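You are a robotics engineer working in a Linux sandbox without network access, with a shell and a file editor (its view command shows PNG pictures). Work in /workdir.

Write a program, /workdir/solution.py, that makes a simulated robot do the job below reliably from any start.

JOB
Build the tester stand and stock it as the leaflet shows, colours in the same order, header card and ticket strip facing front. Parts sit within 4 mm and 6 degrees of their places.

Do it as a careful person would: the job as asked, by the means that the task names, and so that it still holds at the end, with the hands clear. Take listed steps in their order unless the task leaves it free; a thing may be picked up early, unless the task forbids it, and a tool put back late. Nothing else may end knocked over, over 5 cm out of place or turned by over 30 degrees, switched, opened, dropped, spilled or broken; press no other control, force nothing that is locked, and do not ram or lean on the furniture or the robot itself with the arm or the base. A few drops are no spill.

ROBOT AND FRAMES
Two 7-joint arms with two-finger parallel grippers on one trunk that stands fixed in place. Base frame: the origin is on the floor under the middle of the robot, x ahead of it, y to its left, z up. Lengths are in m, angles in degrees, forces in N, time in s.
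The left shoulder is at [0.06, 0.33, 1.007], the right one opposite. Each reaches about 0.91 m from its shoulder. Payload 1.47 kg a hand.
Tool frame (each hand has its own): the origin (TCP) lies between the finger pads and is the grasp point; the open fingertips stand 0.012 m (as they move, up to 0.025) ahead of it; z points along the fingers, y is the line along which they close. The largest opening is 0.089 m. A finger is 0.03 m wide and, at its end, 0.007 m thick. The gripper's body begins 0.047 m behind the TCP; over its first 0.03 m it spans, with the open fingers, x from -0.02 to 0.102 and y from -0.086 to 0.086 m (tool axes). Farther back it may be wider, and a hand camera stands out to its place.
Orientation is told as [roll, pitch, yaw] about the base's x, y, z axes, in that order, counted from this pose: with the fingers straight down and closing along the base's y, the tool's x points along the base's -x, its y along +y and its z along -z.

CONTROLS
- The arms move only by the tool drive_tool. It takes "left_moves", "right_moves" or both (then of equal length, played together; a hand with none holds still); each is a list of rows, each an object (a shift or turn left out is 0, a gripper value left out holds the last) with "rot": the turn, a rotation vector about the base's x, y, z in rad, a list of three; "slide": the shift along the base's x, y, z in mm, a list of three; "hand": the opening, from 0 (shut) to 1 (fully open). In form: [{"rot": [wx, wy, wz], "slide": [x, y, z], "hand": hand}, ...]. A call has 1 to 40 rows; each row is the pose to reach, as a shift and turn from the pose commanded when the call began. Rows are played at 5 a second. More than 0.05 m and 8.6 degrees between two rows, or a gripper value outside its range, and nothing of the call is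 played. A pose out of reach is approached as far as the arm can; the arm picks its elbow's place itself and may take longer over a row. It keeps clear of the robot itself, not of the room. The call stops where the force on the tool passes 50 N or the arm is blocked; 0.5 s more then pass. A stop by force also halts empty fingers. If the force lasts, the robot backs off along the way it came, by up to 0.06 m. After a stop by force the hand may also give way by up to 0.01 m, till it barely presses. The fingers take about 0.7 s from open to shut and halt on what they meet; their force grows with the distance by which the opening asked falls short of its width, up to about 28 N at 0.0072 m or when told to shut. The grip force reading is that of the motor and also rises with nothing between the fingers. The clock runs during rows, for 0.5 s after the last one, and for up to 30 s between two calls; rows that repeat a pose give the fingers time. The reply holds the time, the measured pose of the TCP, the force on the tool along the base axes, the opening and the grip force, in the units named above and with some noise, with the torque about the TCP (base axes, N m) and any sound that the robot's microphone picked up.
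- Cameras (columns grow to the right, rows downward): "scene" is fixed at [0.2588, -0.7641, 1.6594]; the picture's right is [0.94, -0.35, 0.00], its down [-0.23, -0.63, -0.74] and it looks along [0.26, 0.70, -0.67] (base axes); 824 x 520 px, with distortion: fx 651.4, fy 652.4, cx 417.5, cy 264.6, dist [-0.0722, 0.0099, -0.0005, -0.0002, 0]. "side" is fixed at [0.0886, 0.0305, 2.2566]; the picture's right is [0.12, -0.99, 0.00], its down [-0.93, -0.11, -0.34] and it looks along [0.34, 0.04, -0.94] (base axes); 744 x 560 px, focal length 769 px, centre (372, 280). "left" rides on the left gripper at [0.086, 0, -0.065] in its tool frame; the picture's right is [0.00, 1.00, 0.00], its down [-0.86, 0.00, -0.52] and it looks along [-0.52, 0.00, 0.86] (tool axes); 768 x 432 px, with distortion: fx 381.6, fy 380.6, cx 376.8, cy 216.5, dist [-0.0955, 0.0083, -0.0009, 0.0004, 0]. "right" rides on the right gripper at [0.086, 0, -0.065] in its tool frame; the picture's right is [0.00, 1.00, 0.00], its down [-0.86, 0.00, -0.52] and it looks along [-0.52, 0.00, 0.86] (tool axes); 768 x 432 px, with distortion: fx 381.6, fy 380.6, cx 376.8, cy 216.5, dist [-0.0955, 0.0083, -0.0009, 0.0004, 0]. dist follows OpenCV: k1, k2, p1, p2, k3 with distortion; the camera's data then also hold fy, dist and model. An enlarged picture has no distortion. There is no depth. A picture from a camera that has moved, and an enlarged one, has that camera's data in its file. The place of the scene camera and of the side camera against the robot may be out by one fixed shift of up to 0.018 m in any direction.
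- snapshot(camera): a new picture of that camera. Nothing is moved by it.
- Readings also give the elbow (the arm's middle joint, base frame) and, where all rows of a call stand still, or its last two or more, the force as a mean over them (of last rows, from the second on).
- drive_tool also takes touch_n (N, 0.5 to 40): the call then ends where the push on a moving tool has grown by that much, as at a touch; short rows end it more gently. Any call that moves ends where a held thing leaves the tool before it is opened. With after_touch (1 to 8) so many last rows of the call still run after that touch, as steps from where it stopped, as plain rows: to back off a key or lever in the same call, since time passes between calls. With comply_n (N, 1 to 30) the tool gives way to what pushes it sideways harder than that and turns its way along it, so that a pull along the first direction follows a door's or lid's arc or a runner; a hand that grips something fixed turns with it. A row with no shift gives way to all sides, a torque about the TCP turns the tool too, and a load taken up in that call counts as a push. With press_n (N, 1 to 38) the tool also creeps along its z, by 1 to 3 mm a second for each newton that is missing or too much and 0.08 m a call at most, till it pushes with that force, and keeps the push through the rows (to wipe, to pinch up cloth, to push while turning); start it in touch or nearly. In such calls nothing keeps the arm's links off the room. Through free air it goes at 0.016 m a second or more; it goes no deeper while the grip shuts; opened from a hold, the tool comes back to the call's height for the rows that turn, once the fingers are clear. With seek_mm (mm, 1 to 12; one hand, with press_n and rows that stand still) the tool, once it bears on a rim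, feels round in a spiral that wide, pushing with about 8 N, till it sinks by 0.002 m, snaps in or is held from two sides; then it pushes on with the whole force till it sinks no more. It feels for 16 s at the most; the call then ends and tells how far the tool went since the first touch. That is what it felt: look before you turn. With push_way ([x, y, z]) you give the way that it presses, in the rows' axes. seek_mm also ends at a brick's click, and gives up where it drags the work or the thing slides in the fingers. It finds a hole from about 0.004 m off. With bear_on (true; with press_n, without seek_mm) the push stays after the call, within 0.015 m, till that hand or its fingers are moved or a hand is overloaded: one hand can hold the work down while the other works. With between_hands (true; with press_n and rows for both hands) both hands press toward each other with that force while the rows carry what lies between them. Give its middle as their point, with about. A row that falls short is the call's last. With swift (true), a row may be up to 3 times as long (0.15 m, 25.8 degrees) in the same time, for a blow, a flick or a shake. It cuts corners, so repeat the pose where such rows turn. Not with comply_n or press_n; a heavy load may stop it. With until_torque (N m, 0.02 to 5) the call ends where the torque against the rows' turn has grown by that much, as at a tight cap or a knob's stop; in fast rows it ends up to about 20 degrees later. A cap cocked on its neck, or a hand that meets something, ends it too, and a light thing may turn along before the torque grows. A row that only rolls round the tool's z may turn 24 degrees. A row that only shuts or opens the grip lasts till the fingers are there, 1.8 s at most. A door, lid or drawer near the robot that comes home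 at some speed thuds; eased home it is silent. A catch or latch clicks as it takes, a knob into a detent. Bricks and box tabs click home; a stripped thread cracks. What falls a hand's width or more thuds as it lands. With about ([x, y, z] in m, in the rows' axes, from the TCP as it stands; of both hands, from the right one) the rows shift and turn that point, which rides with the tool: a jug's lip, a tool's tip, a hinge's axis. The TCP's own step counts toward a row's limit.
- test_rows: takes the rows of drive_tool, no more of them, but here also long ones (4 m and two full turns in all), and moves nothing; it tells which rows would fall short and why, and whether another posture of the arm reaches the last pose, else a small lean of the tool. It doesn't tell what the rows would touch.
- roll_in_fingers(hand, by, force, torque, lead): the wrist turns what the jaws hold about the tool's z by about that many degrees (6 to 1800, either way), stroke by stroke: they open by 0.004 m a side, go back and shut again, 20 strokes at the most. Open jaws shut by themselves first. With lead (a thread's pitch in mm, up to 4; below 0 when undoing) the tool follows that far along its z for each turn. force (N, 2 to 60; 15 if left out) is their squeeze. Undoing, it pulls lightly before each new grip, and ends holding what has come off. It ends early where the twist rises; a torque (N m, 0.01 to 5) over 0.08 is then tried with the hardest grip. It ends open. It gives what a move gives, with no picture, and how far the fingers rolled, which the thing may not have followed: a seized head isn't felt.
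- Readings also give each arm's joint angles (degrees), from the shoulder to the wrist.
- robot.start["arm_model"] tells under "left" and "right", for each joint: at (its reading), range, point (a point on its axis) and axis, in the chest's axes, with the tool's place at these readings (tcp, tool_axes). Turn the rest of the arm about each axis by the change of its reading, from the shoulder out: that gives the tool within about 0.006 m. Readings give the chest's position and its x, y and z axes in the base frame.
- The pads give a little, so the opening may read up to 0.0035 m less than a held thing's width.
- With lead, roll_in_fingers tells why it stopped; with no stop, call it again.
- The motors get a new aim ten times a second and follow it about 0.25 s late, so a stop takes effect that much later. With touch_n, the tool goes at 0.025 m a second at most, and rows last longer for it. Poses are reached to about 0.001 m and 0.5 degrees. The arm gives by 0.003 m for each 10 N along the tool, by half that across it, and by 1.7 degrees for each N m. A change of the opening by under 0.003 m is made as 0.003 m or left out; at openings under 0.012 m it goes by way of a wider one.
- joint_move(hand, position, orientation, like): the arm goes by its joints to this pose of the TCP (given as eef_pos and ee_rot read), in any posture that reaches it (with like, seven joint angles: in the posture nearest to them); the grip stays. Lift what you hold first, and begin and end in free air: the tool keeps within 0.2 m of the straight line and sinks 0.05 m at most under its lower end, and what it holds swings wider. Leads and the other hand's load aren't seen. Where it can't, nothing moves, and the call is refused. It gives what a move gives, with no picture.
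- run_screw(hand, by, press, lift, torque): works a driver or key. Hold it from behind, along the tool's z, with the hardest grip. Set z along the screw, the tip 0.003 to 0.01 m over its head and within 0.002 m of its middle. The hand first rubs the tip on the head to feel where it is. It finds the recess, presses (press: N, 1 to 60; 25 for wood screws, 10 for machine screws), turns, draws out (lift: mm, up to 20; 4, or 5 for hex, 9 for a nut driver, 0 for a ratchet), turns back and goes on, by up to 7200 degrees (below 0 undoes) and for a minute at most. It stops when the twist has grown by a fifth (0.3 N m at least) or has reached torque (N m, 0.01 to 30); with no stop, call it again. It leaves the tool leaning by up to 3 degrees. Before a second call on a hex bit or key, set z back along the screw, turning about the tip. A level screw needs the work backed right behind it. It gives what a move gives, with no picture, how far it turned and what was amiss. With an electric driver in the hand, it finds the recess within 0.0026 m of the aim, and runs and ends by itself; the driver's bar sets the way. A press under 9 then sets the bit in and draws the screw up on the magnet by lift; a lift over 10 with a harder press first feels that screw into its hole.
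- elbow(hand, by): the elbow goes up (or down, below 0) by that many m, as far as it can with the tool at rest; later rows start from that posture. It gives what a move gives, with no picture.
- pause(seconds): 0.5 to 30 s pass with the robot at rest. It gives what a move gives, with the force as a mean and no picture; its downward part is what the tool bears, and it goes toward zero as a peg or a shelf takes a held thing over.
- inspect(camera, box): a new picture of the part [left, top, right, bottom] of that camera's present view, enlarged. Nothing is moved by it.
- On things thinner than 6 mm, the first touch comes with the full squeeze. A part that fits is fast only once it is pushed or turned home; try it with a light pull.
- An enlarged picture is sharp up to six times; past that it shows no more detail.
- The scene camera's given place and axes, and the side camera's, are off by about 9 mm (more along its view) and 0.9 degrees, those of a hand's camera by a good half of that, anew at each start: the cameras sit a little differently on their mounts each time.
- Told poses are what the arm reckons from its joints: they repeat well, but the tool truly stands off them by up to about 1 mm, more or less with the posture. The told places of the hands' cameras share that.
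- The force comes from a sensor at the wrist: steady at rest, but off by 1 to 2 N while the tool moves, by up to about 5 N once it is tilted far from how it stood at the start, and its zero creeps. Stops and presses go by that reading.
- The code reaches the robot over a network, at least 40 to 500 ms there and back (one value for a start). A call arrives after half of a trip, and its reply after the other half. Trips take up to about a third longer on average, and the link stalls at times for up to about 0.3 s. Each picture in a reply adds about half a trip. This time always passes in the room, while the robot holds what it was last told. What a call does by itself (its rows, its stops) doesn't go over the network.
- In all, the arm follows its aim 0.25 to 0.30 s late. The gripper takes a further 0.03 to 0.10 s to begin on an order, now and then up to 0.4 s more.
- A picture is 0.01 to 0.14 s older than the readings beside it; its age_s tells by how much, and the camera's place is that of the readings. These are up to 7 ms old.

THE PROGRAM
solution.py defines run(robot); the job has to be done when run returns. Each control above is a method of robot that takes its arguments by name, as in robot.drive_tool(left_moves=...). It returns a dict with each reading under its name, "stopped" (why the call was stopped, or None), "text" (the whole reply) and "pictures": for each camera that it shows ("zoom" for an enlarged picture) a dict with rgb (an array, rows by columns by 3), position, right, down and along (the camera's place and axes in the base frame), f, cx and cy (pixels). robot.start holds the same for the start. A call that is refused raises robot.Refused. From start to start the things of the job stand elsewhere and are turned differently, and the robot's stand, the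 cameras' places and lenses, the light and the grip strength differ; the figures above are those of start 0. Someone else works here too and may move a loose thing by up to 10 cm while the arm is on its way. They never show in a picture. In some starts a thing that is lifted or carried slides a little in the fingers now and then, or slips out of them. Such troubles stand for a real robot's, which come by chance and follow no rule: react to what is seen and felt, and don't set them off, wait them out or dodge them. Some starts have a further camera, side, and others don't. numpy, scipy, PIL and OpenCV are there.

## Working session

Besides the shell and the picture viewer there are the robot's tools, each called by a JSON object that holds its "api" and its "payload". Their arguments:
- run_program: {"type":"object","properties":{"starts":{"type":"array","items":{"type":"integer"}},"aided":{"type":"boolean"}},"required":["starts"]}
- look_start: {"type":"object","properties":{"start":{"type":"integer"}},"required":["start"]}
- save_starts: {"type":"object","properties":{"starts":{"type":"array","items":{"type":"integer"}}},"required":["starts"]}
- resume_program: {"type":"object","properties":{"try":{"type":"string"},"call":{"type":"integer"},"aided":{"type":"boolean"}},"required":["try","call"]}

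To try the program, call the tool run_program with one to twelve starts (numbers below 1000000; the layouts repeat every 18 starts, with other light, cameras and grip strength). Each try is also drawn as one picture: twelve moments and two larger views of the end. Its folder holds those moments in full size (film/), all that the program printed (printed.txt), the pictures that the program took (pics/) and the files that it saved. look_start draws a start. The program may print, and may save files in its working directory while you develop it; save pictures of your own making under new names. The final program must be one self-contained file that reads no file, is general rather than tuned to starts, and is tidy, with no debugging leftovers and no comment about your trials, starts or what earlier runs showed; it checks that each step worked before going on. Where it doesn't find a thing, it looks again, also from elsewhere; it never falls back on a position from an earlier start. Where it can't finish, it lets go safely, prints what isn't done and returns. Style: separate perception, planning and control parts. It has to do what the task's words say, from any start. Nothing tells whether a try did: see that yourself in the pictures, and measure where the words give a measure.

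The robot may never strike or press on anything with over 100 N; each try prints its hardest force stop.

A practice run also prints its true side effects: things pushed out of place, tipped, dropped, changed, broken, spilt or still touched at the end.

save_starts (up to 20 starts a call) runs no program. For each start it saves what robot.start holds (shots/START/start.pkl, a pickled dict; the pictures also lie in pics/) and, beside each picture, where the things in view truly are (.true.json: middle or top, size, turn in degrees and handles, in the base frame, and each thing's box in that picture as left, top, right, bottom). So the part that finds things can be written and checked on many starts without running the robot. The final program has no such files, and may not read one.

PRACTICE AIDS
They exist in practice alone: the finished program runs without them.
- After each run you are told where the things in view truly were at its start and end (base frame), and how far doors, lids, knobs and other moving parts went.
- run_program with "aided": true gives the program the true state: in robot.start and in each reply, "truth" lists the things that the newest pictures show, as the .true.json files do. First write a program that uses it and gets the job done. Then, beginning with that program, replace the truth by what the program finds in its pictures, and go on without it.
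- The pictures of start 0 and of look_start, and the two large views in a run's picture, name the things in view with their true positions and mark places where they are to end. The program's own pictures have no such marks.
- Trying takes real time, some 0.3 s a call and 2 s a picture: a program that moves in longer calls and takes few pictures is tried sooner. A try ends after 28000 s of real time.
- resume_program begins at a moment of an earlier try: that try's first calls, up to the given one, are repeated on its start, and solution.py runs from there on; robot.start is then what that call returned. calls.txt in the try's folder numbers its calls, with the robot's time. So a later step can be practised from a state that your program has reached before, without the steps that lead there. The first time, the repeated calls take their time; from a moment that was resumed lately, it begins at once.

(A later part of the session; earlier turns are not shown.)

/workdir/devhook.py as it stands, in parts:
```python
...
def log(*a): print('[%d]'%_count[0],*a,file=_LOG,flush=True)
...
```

```bash
cd /workdir; for s in 1 2 3 4 5 6 7; do echo "== $s"; grep -h 'WHEN\|TIPPED\|LOOKED\|laid\|TROUBLE' runs/040_start$s/log.txt | cut -c1-200 | head -14; done
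```

```text
== 1
[45] WHEN low shelf
[156] TIPPED right side 1 [('stand side', 3), ('stand side', 0)]
[200] LOOKED [('right side', '[0.0 0.1 0.0|0.0 -0.1 -0.4]', 'T[-0.3 -0.6 -0.8] t0'), ('left side', '[0.2 0.3 0.0|-0.3 -0.3 -0.0]', 'T[-0.0 -0.6 -0.8] t0'), ('low shelf', '[0.3 0.2 0.0|-0.1 -0.1 0.2]',
[266]   laid ticket strip change [0.1 1.8 0.5|7.5 -0.0 0.0] m1.21 least 1.11 T[1.1 -0.3 -0.8] t90
[348] LOOKED [('right side', '[0.0 0.5 -0.0|-0.1 -0.0 -0.3]', 'T[0.1 -0.2 -0.9] t0'), ('left side', '[0.1 0.4 0.0|-0.4 -0.3 0.0]', 'T[0.2 0.0 -0.8] t0'), ('low shelf', '[0.3 0.2 0.0|-0.1 -0.1 0.2]', '
== 2
[46] WHEN left side
[135] TIPPED right side -1 [('stand side', 0), ('stand side', 6)]
[190] !! TROUBLE the low shelf did not go in
[207] LOOKED [('right side', '[1.2 0.1 0.2|0.1 -6.0 -0.1]', 'T[-0.9 0.1 0.3] t6'), ('left side', '[0.6 0.8 0.1|0.0 -5.5 0.1]', 'T[-0.7 0.2 0.2] t6')]
[221] LOOKED [('right side', '[0.9 -0.0 0.0|-0.1 -0.2 -0.1]', 'T[-1.0 0.7 0.4] t0'), ('left side', '[0.6 0.8 0.1|0.0 -5.5 0.1]', 'T[-0.8 0.2 0.2] t6')]
[236] LOOKED [('right side', '[0.9 -0.0 0.0|-0.1 -0.2 -0.1]', 'T[-0.8 0.7 0.4] t0'), ('left side', '[0.6 0.8 0.1|0.0 -5.5 0.1]', 'T[-0.6 1.1 0.2] t5')]
[251] LOOKED [('right side', '[0.9 -0.0 0.0|-0.1 -0.2 -0.1]', 'T[-1.1 0.7 0.4] t0'), ('left side', '[0.3 0.7 -0.0|-0.1 0.2 0.1]', 'T[-0.9 0.8 0.4] t0')]
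[298] LOOKED [('right side', '[0.8 0.1 0.0|-0.2 -0.1 -0.0]', 'T[-0.6 0.8 0.4] t0'), ('left side', '[0.4 0.7 0.0|-0.0 0.1 0.0]', 'T[-0.6 1.0 0.4] t0'), ('low shelf', '[-0.1 1.1 0.0|-0.1 -0.1 -0.2]', 'T
[358] !! TROUBLE the ticket strip slipped out of the fingers
== 3
[46] WHEN high shelf
[179] TIPPED left side -1 [('stand side', 6), ('stand side', 5)]
[186] LOOKED [('right side', '[0.7 -0.0 0.1|0.2 -4.9 -0.1]', 'T[1.2 -0.2 0.7] t5'), ('left side', '[0.8 -0.5 -0.2|0.0 -6.5 -0.5]', 'T[1.4 0.3 0.2] t6'), ('low shelf', '[-3.4 -0.8 -0.0|0.4 0.0 0.0]', '
[202] LOOKED [('right side', '[0.7 0.0 0.0|0.2 -0.2 -0.1]', 'T[1.5 0.2 0.8] t0'), ('left side', '[0.8 -1.2 0.0|-0.4 -0.7 0.4]', 'T[1.2 -0.4 0.8] t1'), ('low shelf', '[-0.2 -0.7 -0.0|0.4 -0.4 0.2]', 'T
[258] !! TROUBLE the right arm fell short
[269]   laid ticket strip change [0.0 2.3 -0.3|8.6 0.0 0.0] m1.22 least 1.15 T[2.0 -0.2 0.8] t90
[341] !! TROUBLE the ticket strip did not go in
[403] !! TROUBLE the ticket strip did not go in
[461] !! TROUBLE the ticket strip did not go in
[545] LOOKED [('right side', '[0.5 0.1 -0.0|0.2 -0.3 -0.1]', 'T[0.6 -0.4 0.8] t0'), ('left side', '[0.7 -0.9 -0.0|-0.6 -0.8 0.5]', 'T[0.5 -0.0 0.8] t0'), ('low shelf', '[-0.2 -0.7 -0.0|0.4 -0.4 0.2]',
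== 4
[46] WHEN high shelf
[175] TIPPED left side 1 [('stand side', 5), ('stand side', 6)]
[182] LOOKED [('right side', '[-0.2 0.5 0.0|0.2 4.3 -0.1]', 'T[-0.6 -0.3 0.6] t5'), ('left side', '[-0.4 -0.5 0.1|-0.3 5.4 -0.1]', 'T[-0.0 -0.2 0.6] t6'), ('low shelf', '[2.7 0.3 0.0|-0.5 -0.0 0.1]', 
[198] LOOKED [('right side', '[-0.4 0.3 -0.0|-0.1 -0.3 -0.2]', 'T[-0.7 -0.8 0.7] t0'), ('left side', '[-0.2 -0.6 0.0|-0.4 0.2 -0.0]', 'T[-0.1 -0.4 0.7] t1'), ('low shelf', '[-0.7 0.4 0.0|-0.2 0.0 0.0]
[265]   laid ticket strip change [0.0 0.1 -0.0|0.0 0.0 0.3] m1.32 least 1.16 T[-1.3 -0.4 0.7] t90
[352] LOOKED [('right side', '[-0.3 0.4 -0.0|0.0 -0.2 -0.1]', 'T[-0.8 -1.0 0.7] t0'), ('left side', '[-0.5 -0.2 0.0|-0.5 0.1 0.1]', 'T[-1.0 -1.1 0.7] t0'), ('low shelf', '[-0.7 0.4 0.0|-0.2 0.0 0.0]',
== 5
[46] WHEN high shelf
[178] TIPPED right side 1 [('stand side', 5), ('stand side', 4)]
[185] LOOKED [('right side', '[-0.5 0.2 0.1|-0.1 5.2 -0.2]', 'T[-0.9 0.2 0.2] t5'), ('left side', '[-0.4 -1.0 0.0|-0.4 4.3 0.1]', 'T[-0.7 0.0 0.2] t4'), ('low shelf', '[0.5 -0.2 0.0|-1.5 -0.2 0.4]', '
[201] LOOKED [('right side', '[-0.5 0.1 -0.0|-0.1 -0.0 -0.1]', 'T[-0.9 0.3 0.4] t0'), ('left side', '[0.7 -0.9 -0.2|-0.3 -1.8 -0.4]', 'T[-0.8 1.0 0.1] t1'), ('low shelf', '[0.5 -0.2 0.0|-1.5 -0.2 0.4]
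[269]   laid ticket strip change [-0.1 -3.4 0.2|-8.1 -0.0 0.5] m1.14 least 1.06 T[-1.4 -0.5 0.4] t90
[368] LOOKED [('right side', '[-0.5 0.3 0.0|-0.2 -0.1 0.0]', 'T[-1.3 0.4 0.4] t0'), ('left side', '[0.5 -0.6 -0.2|-0.5 -1.9 -0.4]', 'T[-1.9 1.2 0.1] t0'), ('low shelf', '[0.5 -0.2 0.0|-1.5 -0.2 0.4]',
== 6
[45] WHEN left side
[51] !! TROUBLE the hand met something at the riser
[146] TIPPED right side -1 [('stand side', 0), ('stand side', 6)]
[202] !! TROUBLE the low shelf did not go in
[220] LOOKED [('right side', '[1.0 0.5 0.1|-0.1 -5.7 -0.0]', 'T[-1.5 0.7 0.3] t6'), ('left side', '[0.0 0.1 0.0|-0.2 0.1 -0.1]', 'T[-0.2 1.0 0.5] t0')]
[235] LOOKED [('right side', '[0.9 0.7 0.0|-0.0 -0.1 -0.2]', 'T[-1.6 0.3 0.5] t0'), ('left side', '[0.0 0.1 0.0|-0.2 0.1 -0.1]', 'T[-0.3 0.9 0.5] t0')]
[282] LOOKED [('right side', '[0.7 0.9 -0.0|-0.1 -0.3 -0.1]', 'T[-0.2 -0.2 0.4] t0'), ('left side', '[-0.1 -0.0 0.0|-0.2 -0.0 -0.3]', 'T[-0.5 0.3 0.5] t0'), ('low shelf', '[-0.5 0.9 0.0|0.6 0.1 0.3]',
[338] !! TROUBLE the right arm fell short
[349]   laid ticket strip change [0.0 0.0 0.0|-0.0 0.0 0.0] m1.18 least 1.03 T[-2.1 0.1 1.2] t104
[427] LOOKED [('right side', '[0.6 1.1 -0.1|-0.1 -0.3 -0.1]', 'T[0.2 0.0 0.4] t0'), ('left side', '[-0.0 -0.1 0.0|-0.2 0.0 -0.3]', 'T[-0.3 0.4 0.5] t0'), ('low shelf', '[-0.5 0.9 0.0|0.6 0.1 0.3]', 'T
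== 7
[45] WHEN blue bottle
[183] LOOKED [('right side', '[0.3 0.2 0.0|-0.0 -0.1 0.1]', 'T[0.9 -1.5 0.5] t0'), ('left side', '[0.1 -0.1 -0.0|0.1 -0.1 -0.1]', 'T[0.7 -1.4 0.5] t0'), ('low shelf', '[-0.2 -0.1 -0.0|0.0 -0.1 0.4]', 
[235] TIPPED right side -1 [('stand side', 3), ('stand side', 2)]
[258]   laid ticket strip change [-0.1 -1.7 0.5|-8.1 -0.1 -0.4] m1.11 least 1.03 T[0.7 -0.1 0.5] t90
[269] !! TROUBLE the ticket strip slipped out of the fingers
[278]   laid ticket strip change [-0.0 -2.2 0.7|-9.2 -0.1 -0.4] m1.12 least 1.05 T[0.8 0.7 0.5] t90
[359] LOOKED [('right side', '[-0.0 0.1 -0.0|-0.7 -1.7 -0.2]', 'T[0.9 -1.7 0.5] t2'), ('left side', '[0.2 0.3 -0.1|-0.1 -2.2 -0.4]', 'T[0.4 -0.5 0.4] t1'), ('low shelf', '[-0.2 -0.1 -0.0|0.0 -0.1 0.4]
```

```bash
cd /workdir; sed -n '/^\[13[0-9]\]/,/^\[370\]/p' runs/040_start0/log.txt | cut -c1-260 | head -120
```

```text
[135] TIPPED right side 1 [('stand side', 5), ('stand side', 0)]
[135] PICK low shelf [578.9 443.4 760.8] t 277.3
[140]   confirm low shelf True m0.96 [0.5 1.8 -0.3|0.1 0.3 0.0] T[0.6 -0.1 0.5] t0
[144]   confirm low shelf True m0.66 [0.4 -0.1 -0.0|0.2 -0.1 0.0] T[0.5 -0.5 0.5] t0
[146] SEAT low shelf left w42.0 hand [-0.1 -0.0 18.2|-0.0 179.9 0.0]
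[149]   gauge* low shelf off [-2.0 -0.7 99.1|-0.1 -0.2 0.2] share 0.95/0.68 dh [-0.4 -0.0 0.0|-0.1 -0.1 0.1] ds 1.7 T[0.1 0.4 0.2] t0 w42.0
[153]   gauge low shelf off [0.6 -0.1 15.7|0.0 -0.2 0.2] share 0.94/0.61 dh [0.3 -0.0 0.1|0.1 -0.0 0.0] ds 0.8 T[0.4 0.3 0.9] t0 w42.0
[156]   lined [0.2 -0.2 13.7|0.0 -0.2 -0.1]
[161]   settled low shelf True m1.11 off [0.9 0.7 -0.0|0.2 0.1 0.1] home True T[-0.4 0.7 0.2] t0
[161] PICK high shelf [651.1 442.8 760.5] t 319.3
[164]   confirm high shelf True m1.01 [1.0 1.0 0.1|0.2 0.2 0.1] T[0.1 -0.2 0.6] t0
[168]   confirm high shelf True m0.70 [0.1 -0.1 0.0|0.2 -0.1 0.0] T[0.0 -0.3 0.6] t0
[170] SEAT high shelf left w41.6 hand [0.3 0.0 14.4|0.0 179.7 0.0]
[173]   gauge* high shelf off [-0.9 0.0 59.9|0.1 -0.4 -0.3] share 0.91/0.73 dh [-0.5 -0.2 -5.3|-0.0 -0.3 0.0] ds 0.3 T[0.5 -0.1 0.1] t0 w42.0
[177]   gauge high shelf off [-0.7 0.5 14.7|0.3 0.2 0.3] share 0.86/0.71 dh [-0.1 0.1 -0.1|0.0 0.0 0.1] ds 0.1 T[-0.1 0.5 -0.1] t0 w42.0
[180]   lined [0.3 0.1 13.0|0.3 0.1 -0.1]
[185]   settled high shelf True m1.10 off [1.7 1.2 -0.0|-0.1 0.1 0.2] home True T[-0.1 0.2 0.2] t0
[193]   stand True [0.7 -0.3 0.0|0.0 0.0 0.1] T[-0.7 1.0 0.2] t0
[193] LOOKED [('right side', '[1.7 0.8 -0.1|-0.3 0.7 -0.1]', 'T[-0.5 -1.3 0.0] t1'), ('left side', '[-0.4 0.2 0.0|-0.1 0.2 -0.0]', 'T[-0.5 1.2 0.2] t0'), ('low shelf', '[0.9 0.7 -0.0|0.2 0.1 0.1]', 'T[-0.9 -0.2 0.2] t0'), ('high shelf', '[1.7 1.2 -0.0|-0.1 0.1
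[193] PICK purple bottle [ 695.5 -123.3  746.2] t 372.2
[196]   confirm purple bottle True m0.88 [0.4 -0.6 -0.0|-0.4 -0.0 0.0] 
[200]   confirm purple bottle True m0.80 [-0.2 0.1 -0.1|-0.1 0.2 -0.0] 
[202] SEAT purple bottle right w19.6 hand [0.2 0.0 94.8|0.0 -179.7 0.0]
[205]   gauge* purple bottle off [2.1 1.5 98.5|0.1 -0.9 0.2] share 0.79/0.66 dh [0.9 0.4 0.4|0.3 -0.8 0.0] ds 1.2  w19.6
[209]   gauge purple bottle off [0.3 -0.4 42.3|-0.2 0.0 0.1] share 0.74/0.79 dh [-0.0 -0.2 0.0|-0.1 0.0 -0.0] ds 0.1  w19.6
[212]   lined [0.2 0.0 40.5|0.1 -0.1 0.2]
[217]   settled purple bottle True m0.94 off [2.6 1.8 0.0|-0.1 -0.7 -0.0] home True 
[217] PICK blue bottle [695.2 -75.6 746.3] t 411.5
[219]   confirm blue bottle True m0.93 [0.8 -1.4 -0.0|-0.9 -0.3 -0.1] T[-1.7 1.3 0.3] t0
[223]   confirm blue bottle True m0.84 [0.5 0.6 -0.1|0.3 -0.1 0.1] T[-1.5 0.8 0.1] t0
[225] SEAT blue bottle right w20.0 hand [-0.5 0.0 94.5|0.0 180.0 0.0]
[228]   gauge* blue bottle off [-1.0 0.7 112.3|0.5 -0.0 -0.1] share 0.76/0.70 dh [-0.9 0.9 0.9|0.5 -0.1 0.0] ds 0.4 T[-0.7 0.3 0.5] t2 w20.0
[232]   gauge blue bottle off [-0.4 -0.6 42.0|-0.3 0.2 -0.1] share 0.73/0.76 dh [-0.1 -0.6 -0.0|-0.3 0.1 -0.0] ds 0.2 T[-0.5 0.5 1.2] t1 w20.0
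[233]   lined [-0.4 0.4 40.9|0.3 0.0 -0.1]
[238]   settled blue bottle True m0.97 off [2.1 1.3 0.0|-0.1 -0.5 -0.0] home True T[-1.9 0.2 0.2] t0
[238] PICK ticket strip [ 575.4 -123.3  744.1] t 441.6
[240]   confirm ticket strip True m1.08 [0.5 -0.1 0.1|-0.0 0.4 -0.1] T[-0.7 1.2 0.2] t0
[240]   ink ticket strip (np.True_, np.float64(0.1758819756254009), np.float64(0.6747014040846098))
[243]   confirm ticket strip True m1.11 [-0.2 1.4 -0.0|3.8 0.0 0.2] T[-0.4 1.3 0.1] t0
[247]   confirm ticket strip True m0.98 [1.3 0.1 0.0|-0.4 -0.2 -0.2] T[-0.1 0.1 0.1] t0
[251] DROPPED strip
[255]   revise [ 356. -201.  770.]
[261]   laid ticket strip change [0.0 -2.3 0.7|-10.0 0.0 0.1] m1.09 least 1.04 T[-1.2 1.8 0.2] t90
[261]   seek ticket strip ['0.65', '1.10'] [ 363. -201.  742.] tilt 90 yaw 82 T[-1.2 1.8 0.2] t90
[261] PICK ticket strip [ 378.7 -203.4  742.2] t 494.0
[264]   confirm ticket strip True m1.19 [0.4 0.6 -0.9|1.6 -0.2 -0.4] T[-0.3 2.0 -0.0] t90
[264]   ink ticket strip (np.True_, np.float64(0.1627389951089373), np.float64(0.3201203893442623))
[264]   GRASP ticket strip w32 cost 10 open 46 lean 2 [43.  3. 16.]
[267]   confirm ticket strip True m1.10 [1.8 0.3 -0.8|0.0 0.2 0.2] T[-1.4 0.2 -0.3] t90
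[270]   touch right short by [ 0.74 -0.05  1.8 ] [0.2, 0.0, 0.3]
[271]   confirm ticket strip True m1.15 [0.9 0.2 -0.0|0.1 -0.0 -0.1] T[-1.5 -0.7 -0.5] t90
[272]   clasp w32.0 [0.9, -0.4, 2.6] T[0.2 -0.9 -0.5] t90
[273] HAND_OVER right ticket strip w32.0
[279]   in air dh [-2.3 0.4 1.1|0.2 0.3 -1.0] T[-1.0 1.7 -0.1] t43 lean 45 [2.0, 79.1, 85.6, 89.0, -79.6, 41.0, -89.2] [-155.4, 19.4, 124.1, 132.5, 23.5, 82.1, 145.2]
[285]   handed w4.0 [0.7, 1.7, -0.1]
[285] SEAT ticket strip left w4.0 hand [-0.0 0.0 42.5|-0.0 -179.8 0.0]
[290]   gauge* ticket strip off [0.6 -0.9 148.4|8.5 -0.5 0.2] share 0.83/0.94 dh [0.4 -0.2 -1.7|-0.3 -0.3 -0.0] ds 1.4 T[-0.5 0.8 0.3] t9 w4.0
[294]   gauge ticket strip off [-0.3 0.8 14.4|9.2 0.1 0.1] share 0.81/0.88 dh [-0.1 0.1 -0.6|0.2 0.1 -0.1] ds 0.5 T[0.2 0.2 0.4] t9 w4.0
[296]   lined [0.4 0.6 13.3|9.0 -0.4 -0.0]
[301]   settled ticket strip True m1.10 off [0.1 0.0 -0.0|7.8 -0.2 0.2] home True T[-0.2 1.3 -2.0] t8
[301] RIGHT_UP
[304]   LEAN -3.3 @13 T[-0.2 1.3 -2.0] t8
[307]   touch left short by [-0.37 -0.27  5.87] [1.3, 1.3, 1.3]
[311]   LEAN 0.6 @12 T[-2.2 2.3 -2.0] t0
[311] PICK header card [741.1 441.7 744.3] t 596.5
[314]   confirm header card True m1.15 [-0.4 0.5 -0.3|1.5 0.2 0.2] T[-0.2 1.0 -0.1] t0
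[314]   ink header card (np.True_, np.float64(0.20421296494916127), np.float64(0.5741813287815126))
[317]   confirm header card True m1.09 [0.5 0.5 0.0|0.3 -0.1 -0.0] T[0.2 0.5 -0.0] t0
[321]   confirm header card True m0.94 [-0.0 -0.1 -0.0|-0.1 0.0 -0.0] T[0.2 0.6 -0.0] t0
[323] SEAT header card left w4.0 hand [0.6 0.0 82.5|0.0 -180.0 0.0]
[326]   gauge* header card off [1.0 -0.8 70.1|-1.7 0.2 -0.2] share 0.82/0.81 dh [-0.1 -2.1 -0.2|-1.5 0.1 0.0] ds 1.3 T[-0.7 1.5 -0.8] t0 w4.0
[330]   gauge header card off [-1.8 0.2 34.4|0.9 0.2 0.1] share 0.80/0.78 dh [-1.1 1.0 -0.6|0.8 0.2 -0.2] ds 1.1 T[-0.5 2.0 -1.4] t2 w4.0
[331]   lined [-0.1 0.1 33.1|0.1 0.0 0.1]
[332]   touch left short by [ 0.34 -0.32 18.43] [1.4, 1.5, 1.4]
[335]   gauge header card off [0.1 0.0 35.6|0.0 0.2 -0.0] share 0.78/0.78 dh [-0.3 -0.0 0.0|-0.1 0.1 -0.0] ds 0.5 T[-1.0 1.7 -1.3] t1 w4.0
[339]   lined [-0.3 -0.3 33.2|0.0 0.2 -0.0]
[340]   touch left short by [-0.18 -0.62 16.55] [1.1, 1.5, 0.8]
[343]   gauge* header card off [-0.6 0.4 36.0|0.0 -0.0 0.0] share 0.79/0.75 dh [-0.0 -0.6 0.4|-0.1 -0.1 0.0] ds 0.8 T[-1.5 1.5 -0.8] t1 w4.0
[347]   lined [0.0 -0.8 32.8|0.0 -0.0 -0.1]
[348]   touch left short by [-0.13 -0.13 16.69] [0.9, 1.5, 1.3]
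[351]   gauge header card off [-0.1 -1.2 36.5|-0.1 -0.0 0.0] share 0.81/0.78 dh [-0.1 0.6 -0.1|-0.0 0.0 -0.0] ds 0.8 T[-1.1 1.8 -0.4] t1 w4.0
[353]   lined [-0.3 0.7 32.8|-0.1 -0.0 0.0]
[354]   touch left short by [ 0.76 -0.02 18.85] [1.3, 1.5, 1.9]
[357]   gauge* header card off [0.4 0.6 35.2|-0.2 -0.0 -0.0] share 0.80/0.76 dh [0.0 -0.6 -0.2|0.0 0.0 0.1] ds 0.6 T[-0.8 1.6 -0.6] t1 w4.0
[359]   lined [-0.4 -1.1 33.3|-0.1 -0.0 -0.0]
[360]   touch left short by [-0.3   0.07 16.42] [2.1, 1.6, 2.0]
[363]   gauge header card off [0.1 -0.8 36.3|0.1 -0.4 -0.1] share 0.81/0.77 dh [0.0 0.7 0.3|0.1 -0.1 -0.2] ds 0.6 T[-0.8 2.0 -0.6] t1 w4.0
[366]   lined [0.7 0.3 33.2|0.0 -0.1 -0.0]
[367]   touch left short by [ 0.03 -0.06 16.58] [1.0, 1.5, 1.4]
[367] !! TROUBLE the header card did not go in
[367] RECOVER header card 1
[370]   revise [401.  92. 770.]
```

```bash
cd /workdir; sed -n '/^\[370\]/,$p' runs/040_start0/log.txt | cut -c1-220 | head -130; cat src/25_parts*
```

```text
[370]   revise [401.  92. 770.]
[377]   stand True [1.1 -0.7 0.0|0.0 0.0 -0.1] T[0.5 1.7 0.2] t0
[377] SEAT header card left w4.0 hand [2.1 -1.1 83.0|0.3 -179.7 -1.2]
[382]   gauge* header card off [2.0 -0.5 70.7|-0.6 -0.2 0.2] share 0.80/0.77 dh [0.7 -0.6 0.3|-0.5 -0.3 0.2] ds 1.2 T[-0.8 2.1 -0.1] t1 w4.0
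[386]   gauge header card off [-1.0 -0.3 34.4|0.8 0.3 -0.1] share 0.80/0.78 dh [-0.7 0.8 -0.2|0.7 0.2 -0.2] ds 1.1 T[-0.5 2.3 -1.4] t1 w4.0
[387]   lined [-1.3 0.7 33.5|0.2 -0.0 -0.1]
[388]   touch left short by [ 0.78 -0.47 18.92] [1.8, 1.7, 1.6]
[391]   gauge header card off [-1.0 1.0 35.4|0.0 0.1 0.1] share 0.77/0.77 dh [-0.3 -0.0 -0.3|0.1 0.1 0.0] ds 0.1 T[-0.7 2.4 -0.5] t1 w4.0
[396]   lined [0.2 -1.2 33.3|0.0 0.1 -0.1]
[397]   touch left short by [ 0.33 -0.49 16.27] [1.5, 1.7, 0.9]
[400]   gauge* header card off [0.5 -1.2 36.6|-1.0 -0.3 0.2] share 0.80/0.74 dh [0.8 -0.8 0.2|-0.7 -0.3 0.0] ds 0.8 T[-1.1 1.8 -1.2] t1 w4.0
[405]   lined [0.5 1.2 33.5|-0.1 -0.2 0.0]
[406]   touch left short by [ 0.46 -0.26 18.63] [1.7, 1.5, 1.4]
[409]   gauge header card off [0.1 0.3 35.4|0.5 0.2 -0.1] share 0.78/0.77 dh [-0.8 0.9 -0.0|0.7 0.3 -0.0] ds 0.8 T[-0.8 2.3 -0.5] t1 w4.0
[412]   lined [-1.5 -0.6 33.7|-0.1 -0.1 0.0]
[413]   touch left short by [ 0.88 -0.96 16.37] [0.7, 1.4, 1.7]
[416]   gauge* header card off [-0.0 -0.5 36.3|-0.5 -0.4 0.2] share 0.80/0.77 dh [0.5 -0.9 0.1|-0.6 -0.2 0.1] ds 0.6 T[-1.5 1.9 -0.5] t1 w4.0
[420]   lined [0.9 -0.1 32.9|0.2 0.1 -0.0]
[421]   touch left short by [ 0.13  0.   18.84] [2.1, 1.5, 2.1]
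[424]   gauge header card off [0.7 0.2 36.0|0.8 0.3 -0.2] share 0.79/0.78 dh [-0.5 0.9 -0.4|0.6 0.1 -0.1] ds 0.7 T[-1.0 1.8 -0.8] t1 w4.0
[429]   lined [-0.4 1.1 33.0|-0.1 0.0 -0.1]
[430]   touch left short by [ 0.04 -0.88 18.87] [1.7, 1.3, 2.2]
[430] !! TROUBLE the header card did not go in
[430] RECOVER header card 2
[433]   revise [401.  92. 770.]
[440]   stand True [1.1 -1.0 -0.0|0.0 0.0 -0.1] T[0.4 1.8 0.2] t0
[440] SEAT header card left w4.0 hand [2.4 -0.9 83.4|0.3 -179.6 -0.9]
[445]   gauge* header card off [2.7 -1.2 70.8|-1.1 -0.2 0.4] share 0.84/0.76 dh [1.2 -1.1 0.8|-0.9 -0.3 0.2] ds 1.2 T[-1.1 1.1 -0.0] t1 w4.0
[449]   gauge header card off [-1.7 -0.6 33.9|0.7 0.3 -0.5] share 0.80/0.78 dh [-1.0 1.0 -0.4|0.8 0.2 -0.2] ds 0.9 T[-0.9 1.8 -0.9] t1 w4.0
[453]   lined [-0.3 -0.1 33.0|0.1 0.0 0.1]
[454]   touch left short by [ 0.33 -0.41 16.73] [1.1, 1.7, 0.6]
[457]   gauge header card off [0.5 1.3 32.5|0.5 -0.4 -0.1] share 0.71/0.81 dh [0.9 0.5 -3.8|0.4 -0.3 0.2] ds 0.2 T[-0.8 1.9 -0.3] t1 w4.0
[460]   lined [0.1 0.1 33.3|-0.1 -0.1 0.2]
[461]   touch left short by [ 0.07 -0.05 17.33] [1.1, 1.5, 1.9]
[464]   gauge* header card off [-0.7 0.0 36.4|-0.5 0.3 -0.2] share 0.84/0.76 dh [-0.7 -0.9 -0.1|-0.7 0.4 -0.0] ds 0.7 T[-0.9 1.9 -0.4] t0 w4.0
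[468]   lined [0.5 -0.6 32.8|-0.1 -0.2 0.0]
[469]   touch left short by [ 0.21 -0.83 16.11] [1.4, 1.4, 1.9]
[472]   gauge header card off [0.0 -0.3 36.7|0.4 -0.2 0.2] share 0.75/0.76 dh [0.2 0.4 -0.0|0.2 -0.2 -0.1] ds 0.8 T[-0.3 1.9 -1.1] t1 w4.0
[476]   lined [0.3 0.9 33.5|-0.1 0.0 0.1]
[477]   touch left short by [ 0.09  0.14 19.08] [1.7, 1.4, 2.0]
[480]   gauge* header card off [-0.3 0.7 35.1|-0.1 0.1 0.0] share 0.83/0.75 dh [0.1 -0.6 -0.0|-0.1 0.0 0.1] ds 0.8 T[-1.6 1.3 -0.7] t1 w4.0
[483]   lined [-0.5 -0.9 33.4|-0.0 0.1 0.0]
[484]   touch left short by [ 0.88 -0.37 16.43] [1.5, 1.7, 1.9]
[487]   gauge header card off [-0.4 0.1 36.5|0.3 -0.4 0.1] share 0.72/0.77 dh [-0.1 0.8 0.2|0.2 0.1 -0.0] ds 0.4 T[-1.1 1.5 -1.4] t1 w4.0
[491]   lined [1.2 0.4 33.4|-0.1 -0.1 -0.0]
[492]   touch left short by [ 0.02 -0.46 16.76] [0.9, 1.7, 1.7]
[492] !! TROUBLE the header card did not go in
[492] RECOVER header card 3
[495]   revise [401.  91. 770.]
[502]   stand True [0.7 -0.5 0.0|0.0 0.0 0.1] T[0.5 1.8 0.2] t0
[502] SEAT header card left w4.0 hand [1.8 -0.9 86.9|0.1 -179.7 -0.9]
[507]   gauge* header card off [2.0 1.4 71.9|0.4 -0.6 0.0] share 0.80/0.60 dh [1.9 1.0 1.6|0.5 -1.0 0.1] ds 1.0 T[0.2 0.4 1.1] t1 w4.0
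[511]   gauge header card off [-0.4 -0.2 35.1|0.0 0.1 0.0] share 0.79/0.58 dh [0.7 -0.0 0.1|-0.0 0.1 -0.0] ds 0.5 T[-0.2 -0.1 1.3] t0 w4.0
[512]   lined [-1.1 0.7 32.9|0.1 0.1 0.0]
[517]   settled header card True m1.05 off [1.4 0.7 -0.0|-0.0 -0.5 0.2] home True T[0.2 0.2 0.2] t0
[517] FAULTS?
[525]   stand True [1.3 0.1 -0.0|0.0 0.0 0.2] T[0.6 0.6 0.2] t0
[525] LOOKED [('right side', '[1.4 0.9 -0.2|-0.2 0.5 -0.3]', 'T[0.7 -1.2 -0.0] t0'), ('left side', '[0.2 0.0 -0.1|-0.2 0.6 -0.1]', 'T[-0.3 -0.1 0.0] t0'), ('low shelf', '[0.9 0.7 -0.0|0.2 0.1 0.1]', 'T[-0.7 -0.6 0.2] t0'
[525]   settled purple bottle True m0.95 off [1.0 1.7 0.0|0.7 -0.1 -0.0] home True 
[525]   settled blue bottle True m0.90 off [0.2 1.4 0.0|0.2 0.6 -0.0] home True T[0.1 1.2 0.2] t0
[525]   settled ticket strip True m1.05 off [-0.5 -0.3 0.0|0.0 1.3 -0.8] home True T[-0.7 1.1 -1.8] t0
[525]   settled header card True m1.02 off [-0.7 0.6 -0.0|0.2 -0.1 0.1] home True T[0.1 0.9 0.2] t0
[525] faults []
[525] RIGHT_UP
[527]   LEAN 0.7 @12 T[-0.7 1.1 -1.8] t0
[537] END t 982.2 cpu 79 MB 255
# Part frames: x along the stand (to the right as seen from its front), y to the back, z up from the foot.
COLOURS = ("red", "yellow", "green", "blue", "purple")
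HOLES = np.arange(-2, 3) * 36.0
SIDE_X = 102.0
TRAY_FLOOR, TRAY_RIM = 4.0, 16.0
PAD_THICKNESS = 7.0
SLOT_DEPTH, SLOT_WIDTH = 12.0, 5.4
FULL_LEAN = 4.7  # how far the ticket strip's top goes aside when it tips in that slot
PARTS_TRAY_FRONT = -97.0
LEAFLET_DOT_HEIGHT, LEAFLET_DOT_PITCH = 52.0, 13.75
SIDE_OUTLINE = [(-56, 0), (56, 0), (56, 112), (51.4, 112), (51.4, 92), (46.8, 92), (46.8, 112), (40, 112), (40, 72),
                (24, 72), (24, 84), (8, 84), (8, 72), (-8, 72), (-8, 38), (-24, 38), (-24, 50), (-40, 50), (-40, 38),
                (-56, 38)]


def rectangle(half, front, back, z=0):
    return [(-half, front, z), (half, front, z), (half, back, z), (-half, back, z)]


def block_shape(length, depth, height, colour, pitch, rounding=0.0):
    """Rounded edges make the ends look shorter by so much."""
    shape, x, y = Shape(colour), length / 2, depth / 2
    shape.painted_box((-x, -y, 0), (x, y, height), pitch)
    shape.prism(rectangle(x - rounding, -y, y), height * Z)
    return shape


def plinth_shape():
    shape = block_shape(240, 140, 18, "teal", 40)
    for x in (-SIDE_X, SIDE_X):
        shape.opening((x - 3.6, x + 3.6), (-50.6, 62.6), 18, 12)
    shape.opening((-60.8, 60.8), (-60 - SLOT_WIDTH / 2, -60 + SLOT_WIDTH / 2), 18, SLOT_DEPTH)
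    shape.opening((-90.8, 90.8), (4.2, 39.8), 18, 6)
    return shape


def side_shape():
    shape = Shape("wood")
    shape.prism([(-3, y, z) for y, z in SIDE_OUTLINE], 6 * X)
    for (front, back), (low, high) in (((-56, -8), (0, 38)), ((-40, -24), (38, 50)), ((-8, 56), (0, 72)),
                                       ((8, 24), (72, 84)), ((40, 56), (72, 112))):
        shape.painted_box((-3, front, low), (3, back, high), 20)
    return shape


def shelf_shape(hole):
    shape = Shape("white")
    shape.box((-116, -21, 0), (116, 21, 6))
    shape.prism(rectangle(116, -21, 21), 6 * Z)
    for z, face in ((6, Z), (0, -Z)):
        rails = [(x, y, z) for x in spots(-116, 116, 22) for y in (-17, 17)]
        webs = [(x + sign * (hole / 2 + 2), 0, z) for x in HOLES for sign in (-1, 1)]
        shape.paint("white", rails + webs, 250 * face)
        for x in HOLES:
            shape.circle((x, 0, z), hole / 2, face, "white", 6)
    for x in (-SIDE_X, SIDE_X):
        shape.opening((x - 4.05, x + 4.05), (-8.85, 8.85), 6, 6)
    return shape


def header_shape():
    shape = Shape("teal")
    notches = [(x + dx, z) for x in (-SIDE_X, SIDE_X) for dx, z in ((-3.5, 0), (-3.5, 12), (3.5, 12), (3.5, 0))]
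    shape.prism([(x, 2, z) for x, z in [(-116, 0)] + notches + [(116, 0), (116, 80), (-116, 80)]], -4 * Y)
    shape.painted_box((-116, -2, 0), (116, 2, 80), 26)
    return shape


def round_shape(colour, cylinders):
    """Cylinders on one another, each given as (radius, low, high, colour)."""
    shape = Shape(colour)
    for cylinder in cylinders:
        shape.cylinder(*cylinder)
    for (radius, low, high, paint), face in ((cylinders[0], -Z), (cylinders[-1], Z)):
        shape.paint(paint, (high if face[2] > 0 else low) * Z + 0.6 * radius * ring(6), 0.52 * radius ** 2 * face)
    return shape


def bottle_shape(colour):
    shape = round_shape(colour, [(12.8, 0, 41, colour), (13.1, 41, 62, colour), (10, 67, 86, "white")])
    shape.circle(1.0 * Z, 12.9, -Z, colour)
    shape.band(10.2, 68.3, Z)
    shape.circle(86 * Z, 9.5, Z, "white")
    return shape


def balm_shape(colour):
    shape = round_shape(colour, [(10, 0, 8.5, "white"), (9.6, 8.5, 33, colour), (9.9, 33, 68, colour)])
    shape.circle(0 * Z, 9.65, -Z, "white")
    shape.band(9.7, 8.6, -Z)
    shape.circle(67.7 * Z, 9.7, Z, colour)
    return shape


def tray_shape(half, front, back, inserts):
    """A tray with its rim and with inserts, each given as (low corner, high corner)."""
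    shape = Shape("dark")
    shape.box((-half, front, 0), (half, back, TRAY_FLOOR))
    for x in (-half, half - 3):
        shape.box((x, front, 0), (x + 3, back, TRAY_RIM))
    for y in (front, back - 3):
        shape.box((-half, y, 0), (half, y + 3, TRAY_RIM))
    for low, high in inserts:
        shape.box(low, high)
    return shape


def parts_tray_shape():
    """Its origin lies under the middle of the low shelf."""
    bearers = [((x - 5, -29, 0), (x + 5, 103, 20)) for x in (-53, 53)]
    blocks = [(x, 126) for x in (-102, -30, 30, 102)] + [(x, 163) for x in (-74, 74)]
    holders = [((x - 8, y - 9, 0), (x + 8, y + 9, 20)) for x, y in blocks]
    outline = 137, PARTS_TRAY_FRONT - 1.5, 185
    shape = tray_shape(*outline, bearers + holders)
    shape.prism(rectangle(*outline), TRAY_RIM * Z)
    return shape


def stock_tray_shape():
    """Its origin lies under the middle of the ticket strip."""
    holders = [((x - 7.5, -7.5, 0), (x + 7.5, 7.5, 14)) for x in (-40, 40)]
    shape = tray_shape(130, -34, 156, holders + [((-118, 40, 0), (118, 140, 18))])
    shape.prism(rectangle(118, 40, 140, 4), 14 * Z)
    return shape


def leaflet_shape():
    """Its origin lies at the middle of the row of dots."""
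    shape = Shape()
    shape.box((-370, -5, -60), (60, 10, 255), turn(X, -29))
    shape.colours.update(CUES)
    return shape


@lru_cache(maxsize=None)
def gripper_shape(opening):
    shape = Shape()
    tip = fingertip_reach(opening)
    half = opening / 2
    for sign in (-1, 1):
        side = turn(Z, 90 - 90 * sign)
        shape.box((-15.5, half, tip - 41), (15.5, half + PAD_THICKNESS, tip), side)
        shape.box((-8, half + PAD_THICKNESS, tip - 41), (8, half + 14, tip - 9), side)
        shape.box((-14, min(half + 2, 30), -50), (14, half + 19, tip - 41), side)
        shape.box((-8, half + 10, -90), (8, np.interp(opening, (0, 22, 44, 89), (53, 64, 73, 87)), tip - 54), side)
    shape.box((-26, -54, -160), (26, 54, -47))
    shape.box((-48, -48, -290), (48, 48, -160))
    shape.box((-58, -30, -120), (-26, 30, -78))
    shape.box((26, -15, -115), (75, 15, -80))
    shape.box((72, -22, -105), (112, 22, -56))
    return shape


def fingertip_reach(opening):
    return np.interp(opening, (0, 22, 44, 66, 89), (24.5, 25, 23.3, 19.3, 12))


@dataclass(frozen=True)
class Grip:
    """A way to hold a part: the tool's pose in the part's frame, the part's thickness between the fingers,
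    how much worse than the best way this is, and how far short the fingertips may stop on what it lies on."""

    hold: np.ndarray
    width: float
    cost: float
    slack: float = 0.0


def grips(tips, yaws, width, pitches=(0, 10, -10, 20, -20)):
    """Grips from above, for all of these points that the fingertips reach to and yaws (both best first)."""
    return [Grip(tool_pose(tip, yaw, pitch) @ shift(z=-fingertip_reach(width)), width,
                 1.5 * (k > 0) + 0.5 * (k + rank) + abs(pitch) / 5)
            for (k, tip), (rank, yaw), pitch in itertools.product(enumerate(tips), enumerate(yaws), pitches)]


def lying_grips(points, depth, width, stances, yaws, slack, cost=10):
    """Grips on a part that lies in one of these stances; the fingertips reach this far below one of the points."""
    from_above = grips([(0, 0, 0)], yaws, width, (0, 10, -10, 20, -20, 35, -35))
    return [Grip(shift(*point) @ inverse(stance) @ shift(z=-depth) @ grip.hold, width, cost + k + 2 * grip.cost, slack)
            for (k, point), stance, grip in itertools.product(enumerate(points), stances, from_above)]


@dataclass(eq=False)
class Part(Body):
    """A body that goes on the stand.

    seat: its pose in the plinth's frame; poise: its pose, from there, when it is let go;
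    entry: how far above that it meets its guides; anchors: (name, point in the plinth's frame) of the
    parts that guide it; turns: the yaws under which it stays the same; falls: the ways it can lie
    when it has fallen over, and rescues: the grips on it then; rests: the heights above the
    table that it may stand at; tips: whether it can come to lean in its guides; stood: its pose when it
    last stood upright; tried: the grasps begun on it; misses: how often it caught on its guides."""

    name: str
    shape: Shape
    seat: np.ndarray
    entry: float
    grips: list
    turns: tuple = (0,)
    anchors: tuple = ()
    falls: tuple = ()
    rescues: tuple = ()
    rests: tuple = (0, 4)
    poise: np.ndarray = None
    printed: bool = False
    tips: bool = False
    pose: np.ndarray = None
    stood: np.ndarray = None
    tried: tuple = ()
    misses: int = 0


def parts_in_order(colours):
    """The leaflet's steps 2 to 6, with the stock's colours from left to right."""
    def on_sides(y, z):
        return ("left side", (-SIDE_X, y, z)), ("right side", (SIDE_X, y, z))

    def along(xs, zs):
        return [(x, 0, z) for z in zs for x in xs]

    ends, across, round_about = (0, 180), (90, 270), tuple(range(0, 360, 15))
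    on_face, on_flank = (turn(X, -90), turn(X, 90)), (turn(Y, 90), turn(Y, -90))
    parts = [Part("riser", block_shape(180, 34, 33, "wood", 22, 0.6), shift(0, 22, 12), 6,
                  grips(along((0, 40, -40), (16, 24)), ends, 34), ends)]
    side_grips = grips([(0, 14, 50)], across, 6) + grips([(0, -32, 22)], across, 6, (20, -20))
    side_rescues = (lying_grips([(0, -32, 25)], 4, 50, on_flank, across, 4)
                    + lying_grips([(0, 24, 62)], 4, 64, on_flank, ends, 4)
                    + lying_grips([(0, 48, 96)], 4, 16, on_flank, ends, 4))
    parts += [Part(name, side_shape(), shift(x, 6, 6), 12, side_grips, falls=on_flank, rescues=side_rescues)
              for name, x in (("right side", SIDE_X), ("left side", -SIDE_X))]
    parts += [Part(name, shelf_shape(hole), shift(0, y, z), 12, grips(along((0, 30, -30), (deep, 1)), ends, 42), ends,
                   on_sides(y, z + 12), rests=(0, 4, 20))
              for name, hole, y, z, deep in (("low shelf", 21.7, -26, 44, -5.5), ("high shelf", 28, 22, 78, -9))]
    stock, lying, makeshift = list(zip(colours, HOLES))[::-1], on_flank[:1], 25
    bottle_rescues = (lying_grips(along([0], (30, 18, 40)), 7, 26, lying, ends, 5)
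                      + lying_grips(along([0], (6, -4)), 7, 26, lying, ends, 5, makeshift)
                      + lying_grips(along([0], (84, 91)), 6, 20, lying, ends, 4, makeshift)
                      + lying_grips([(0, y, 43) for y in (0, 3, -3, 7, -7)], 0, 86, lying, across, 5.5, 2 * makeshift))
    parts += [Part(colour + " bottle", bottle_shape(colour), shift(x, 22, 45), 39, grips([(0, 0, 69)], ends, 20),
                   round_about, anchors=(("high shelf", (x, 22, 84)),), falls=on_face[:1], rescues=bottle_rescues,
                   rests=(0, 4, 6))
              for colour, x in stock]
    balm_rescues = (lying_grips(along([0], (22, 12)), 6, 19.5, lying, ends, 4)
                    + lying_grips(along([0], (0, 45, 58, 70)), 6, 19.5, lying, ends, 4, makeshift)
                    + lying_grips([(0, y, 34) for y in (0, 3, -3, 7, -7)], 0, 68, lying, across, 5.5, makeshift))
    clear_of_neighbour, clear_of_shelf = shift(z=5), shift(0, 0.5, 5.5) @ turn(X, 9)
    parts += [Part(colour + " balm", balm_shape(colour), shift(x, -26, 18), 27, grips([(0, 0, 51)], [90], 19.5),
                   round_about, anchors=(("low shelf", (x, -26, 50)),), falls=on_face[:1], rescues=balm_rescues,
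                   rests=(0, 4, 6), poise=clear_of_neighbour)
              for colour, x in stock]
    parts += [Part("ticket strip", block_shape(120, 4, 32, "gold", 14, 0.4), shift(0, -60, 6), 6.8,
                   grips(along((0, 30, -30), [18]), ends, 4), falls=on_face[:1],
                   rescues=lying_grips(along((43, -43, 20, -20), [16]), 3, 32, on_face, ends, 4),
                   poise=clear_of_shelf, printed=True, tips=True),
              Part("header card", header_shape(), shift(0, 55.1, 86), 32, grips(along((0, 35, -35), [58]), ends, 4),
                   anchors=on_sides(55.1, 118), falls=on_face[:1],
                   rescues=lying_grips(along((45, -45, 20, -20, 75, -75), [40]), 3, 80, on_face, ends, 4), printed=True)]
    return parts
```

```bash
cd /workdir; python3 - <<'E'
import glob,re,collections
for f in sorted(glob.glob('runs/0[23]*_start*/log.txt')+glob.glob('runs/04*_start*/log.txt')):
    cur=None; out=[]
    for l in open(f):
        m=re.search(r'SEAT (.+?) (left|right) w',l)
        if m: cur=m.group(1)
        if 'PICK' in l or 'RIGHT_UP' in l or 'settled' in l: cur=None
        m=re.search(r'touch \w+ short by \[(.*?)\]',l)
        if m and cur in('header card','ticket strip'): out.append((cur[0],round(float(m.group(1).split()[2]),1)))
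    if out: print(f.split('/')[1],' '.join('%s%.1f'%o for o in out))
E
cat src/50_control*; grep -n "def nudge_after" -A14 src/40_planning*; grep -n "def release_of" -B22 -A12 src/38_scene*
```

```text
020_start11 t0.3 h19.1 h17.2 h17.7 h19.3
020_start12 t9.2 t0.2
020_start14 t-0.2
020_start2 t0.0
020_start3 t0.1
020_start5 t0.5
020_start7 t-0.5
020_start9 t-0.2
021_start11 t8.0 h19.5
023_start36 t2.9
023_start46 t4.5
023_start53 t4.7 t5.5
024_start0 h19.5 h16.9 h17.2 h19.3
024_start13 t5.8 t6.4 t5.8 t5.7 t5.3 t6.2 t5.8 t5.5 t4.4 t5.5 t4.3 t5.8 t6.0 t5.8 t5.6 t6.0 t5.6 t5.7 t5.8 t5.7 t6.2 t5.4 t5.1 t5.9 t6.2 t5.6 t6.1 t5.6 t5.0 t6.0 t5.8
024_start6 t5.5 t5.7 t5.7 t5.8
024_start8 t6.4 t6.2
025_start15 t4.4
026_start63 h0.8
026_start70 h0.4
027_start54 t5.8 t6.1
028_start96 h17.3
030_start114 t7.6 t7.0 t6.4 t7.0 t6.6 t6.3 t7.4 t5.5 t6.8 t7.1
031_start120 h17.1
040_start0 h18.4 h16.6 h16.7 h18.9 h16.4 h16.6 h18.9 h16.3 h18.6 h16.4 h18.8 h18.9 h16.7 h17.3 h16.1 h19.1 h16.4 h16.8
040_start3 t2.2 t7.6 t7.3 t8.3 t7.6 t7.8 t7.9 t7.5 t7.5 t1.3 t8.2 t5.6 t5.2 t6.2 t7.3 t7.2 t7.8 t6.8 t7.4 t7.0 t6.6
040_start4 h19.1
040_start5 t4.1 t3.8
# ======================================================================================
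# Control: the arms, the grippers and their cameras
# ======================================================================================

TOUCH = 4.5


class Trouble(Exception):
    """A step did not work."""


class Arm:
    """One arm: its readings, the pose last commanded (aim), what it holds and its camera."""

    def __init__(self, rig, side):
        self.rig, self.side, self.sign = rig, side, 1 if side == "left" else -1
        self.shoulder = np.array([60.0, 330.0 * self.sign, 1007.0])
        self.aim, self.readings_in_aim = self.pose, 1
        self.held, self.in_hand, self.hold, self.held_width = None, None, None, 0.0
        self.mount, self.white = np.eye(4), None
        self.lens = View(rig.readings["pictures"][side])
        self.camera = inverse(self.pose) @ self.lens.told

    def reading(self, name):
        return self.rig.readings[f"{self.side}_{name}"]

    @property
    def pose(self):
        rotation = Rotation.from_euler("xyz", self.reading("ee_rot"), degrees=True).as_matrix()
        return frame(rotation @ FINGERS_DOWN, 1000 * np.array(self.reading("eef_pos")))

    @property
    def opening(self):
        return 1000 * self.reading("width")

    def body(self):
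        return Body(self.side + " hand", gripper_shape(round(self.opening)), self.pose)

    def winding(self):
        """How far the wrist is wound, with the sign that its last joint shows near the stop."""
        joint = self.reading("joint angles")[6] * self.sign
        return joint + wrap(winding(self.shoulder, self.aim) - joint)

    def note_hold(self, part):
        """From now on the part moves with the hand (None: nothing does)."""
        self.held, self.in_hand = part, None if part is None else inverse(self.pose) @ part.pose

    def take(self, body, hold, width):
        """Shut the fingers on a body of this width."""
        self.grip(0)
        drawn_aside = np.linalg.norm((self.pose - self.aim)[:2, 3])
        if not -3.6 < self.opening - width < 3.0 or self.opening < 1 or drawn_aside > 5:
            raise Trouble(f"the {body.name} was missed")
        self.note_hold(body)
        self.hold, self.held_width = hold, self.opening

    def let_go(self, spare):
        self.note_hold(None)
        self.grip(self.opening + spare)

    def check_hold(self, stopped=None):
        if self.held is not None and (self.opening < self.held_width - 2 or "left the tool" in (stopped or "")):
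            name = self.held.name
            self.note_hold(None)
            raise Trouble(f"the {name} slipped out of the fingers")

    def _row(self, pose, opening):
        row = {"slide": (pose[:3, 3] - self.aim[:3, 3]).tolist(), "rot": rotvec_between(self.aim, pose).tolist()}
        if opening is not None:
            row["hand"] = float(np.clip(opening / FULL_OPENING, 0, 1))
        return row

    def play(self, poses, opening=None, leeway=0.0, **options):
        """Run through these poses, one a row, to within the leeway of the last.
        Returns why it was stopped early, or None."""
        goal, stopped, short = poses[-1], None, False
        while poses and not stopped and not short:
            count = 1
            while count < min(len(poses), 40) and angle_between(self.aim, poses[count]) < 170:
                count += 1
            batch, poses = poses[:count], poses[count:]
            rows = {self.side + "_moves": [self._row(pose, opening) for pose in batch]}
            stopped = self.rig.call("drive_tool", **rows, **options)["stopped"]
            pressed, resting = "press_n" in options, batch[-1] is self.aim
            off_aim = distance(self.pose, batch[-1]) > 5 or angle_between(self.pose, batch[-1]) > 3
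            short = off_aim and not (stopped or pressed or resting)
            if stopped and "touch_n" in options:
                self.aim, self.readings_in_aim = nearest_on([self.aim] + batch, self.pose), 2
            elif stopped or short or pressed:
                self.aim, self.readings_in_aim = self.pose, 1
            else:
                self.aim = batch[-1]
        if self.held is not None:
            self.held.pose = self.pose @ self.in_hand
        for arm in self.rig.arms:
            arm.check_hold(stopped if arm is self else None)
        if short and distance(self.pose, goal) >= leeway:
            raise Trouble(f"the {self.side} arm fell short")
        return stopped

    def line_to(self, *goals, step=40.0):
        poses, start, wound = [], self.aim, self.winding()
        for goal in goals:
            leg, wound = path(self.shoulder, start, goal, wound, step)
            poses, start = poses + leg, goal
        return poses + [start]

    def move(self, *goals, opening=None, step=40.0):
        """Go through free air, in straight lines, to each of the goals. A wide open hand is out to look, and
        may stop a little short. The joints stick a little, so the tool scatters round the commanded pose;
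        the mean of the readings keeps the aim true to that."""
        looking = self.held is None and (opening or self.opening) > FULL_OPENING - 3
        stopped = self.play(self.line_to(*goals, step=step), opening, leeway=30 * looking)
        if stopped:
            raise Trouble(f"the {self.side} arm was stopped: {stopped}")
        self.readings_in_aim = min(self.readings_in_aim + 1, 8)
        self.aim = between(self.aim, self.pose, 1 / self.readings_in_aim)

    def feel_to(self, *goals, force=TOUCH, step=5.0):
        """Go slowly to each of the goals; returns whether a touch ended the move."""
        return bool(self.play(self.line_to(*goals, step=step), touch_n=force))

    def grip(self, opening):
        self.play([self.aim], opening)

    def aim_at(self, points, pad):
        return self.look(self.box_round(points, pad))

    def box_round(self, points, pad):
        """The part of the camera's view (left, top, right, bottom) that shows the points and a pad (mm) round them."""
        self.lens.pose = self.pose @ self.camera @ self.mount
        pixels, pad = self.lens.project(points), pad * self.lens.scale_at(points).mean()
        return np.clip([pixels.min(0) - pad, pixels.max(0) + pad], 0, self.lens.size).ravel()

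    def look(self, box=None):
        """A picture of the hand's camera, or an enlarged part of its view."""
        if box is None:
            picture = self.rig.call("snapshot", camera=self.side)["pictures"][self.side]
        else:
            picture = self.rig.call("inspect", camera=self.side, box=[int(edge) for edge in box])["pictures"]["zoom"]
        view = View(picture, self.mount, self.white)
        view.blockers = [arm.body() for arm in self.rig.arms]
        return view


class Rig:
    """The robot with its latest readings."""

    def __init__(self, robot):
        self.robot, self.readings = robot, robot.start
        self.arms = self.left, self.right = Arm(self, "left"), Arm(self, "right")

    def other(self, arm):
        return self.right if arm is self.left else self.left

    def holder(self):
        return next((arm for arm in self.arms if arm.held is not None), None)

    def call(self, control, **arguments):
        try:
            reply = getattr(self.robot, control)(**arguments)
        except self.robot.Refused as refusal:
            raise Trouble(f"{control} was refused: {refusal}") from refusal
        if "left_eef_pos" in reply:
            self.readings = reply
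        return reply


37-        return all_but(without, [self.plinth, *self.parts])
38-
39-    def loose(self):
40-        return self.things(*self.stand())
41-
42-    def lost(self):
43-        return [part for part in self.parts if part.pose is None]
44-
45-    def obstacles(self, *without):
46-        return all_but(without, [self.plinth, *self.parts, *self.fixtures.values()])
47-
48-    def place_of(self, part):
49-        """Where the part belongs, given how the parts that guide it really stand."""
50-        place = self.plinth.pose @ part.seat
51-        anchors = [(self.named(name), point) for name, point in part.anchors]
52-        if not anchors or any(guide not in self.built for guide, _ in anchors):
53-            return place
54-        drawn = carry(self.plinth.pose, [point for _, point in anchors])
55-        real = np.array([carry(guide.pose @ inverse(guide.seat), point) for guide, point in anchors])
56-        angle = np.cross(unit(drawn[-1] - drawn[0]), unit(real[-1] - real[0]))[2]
57-        return twisted(place, (real - drawn).mean(0) * (1, 1, 0), angle * Z, drawn.mean(0))
58-
59:    def release_of(self, part):
60-        """Where the part is to be let go."""
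61-        return self.place_of(part) if part.poise is None else self.place_of(part) @ part.poise
62-
63-    def is_home(self, part):
64-        """Whether the part sits in its place, well within the job's tolerances. One that tips may yet lean there."""
65-        off = inverse(self.plinth.pose @ part.seat) @ part.pose
66-        spin = 0 if part.shape.barrels else abs(wrap(yaw_of(off), 360 / len(part.turns)))
67-        point, most_tilt = (np.zeros(3), 12) if part.tips else (part.shape.middle, 4.5)
68-        return np.linalg.norm(carry(off, point) - point) < 3.3 and tilt_of(off) < most_tilt and spin < 4.5
69-
70-    def shift_stand(self, pose):
71-        """Put the plinth at this pose, with all that is built on it."""
```

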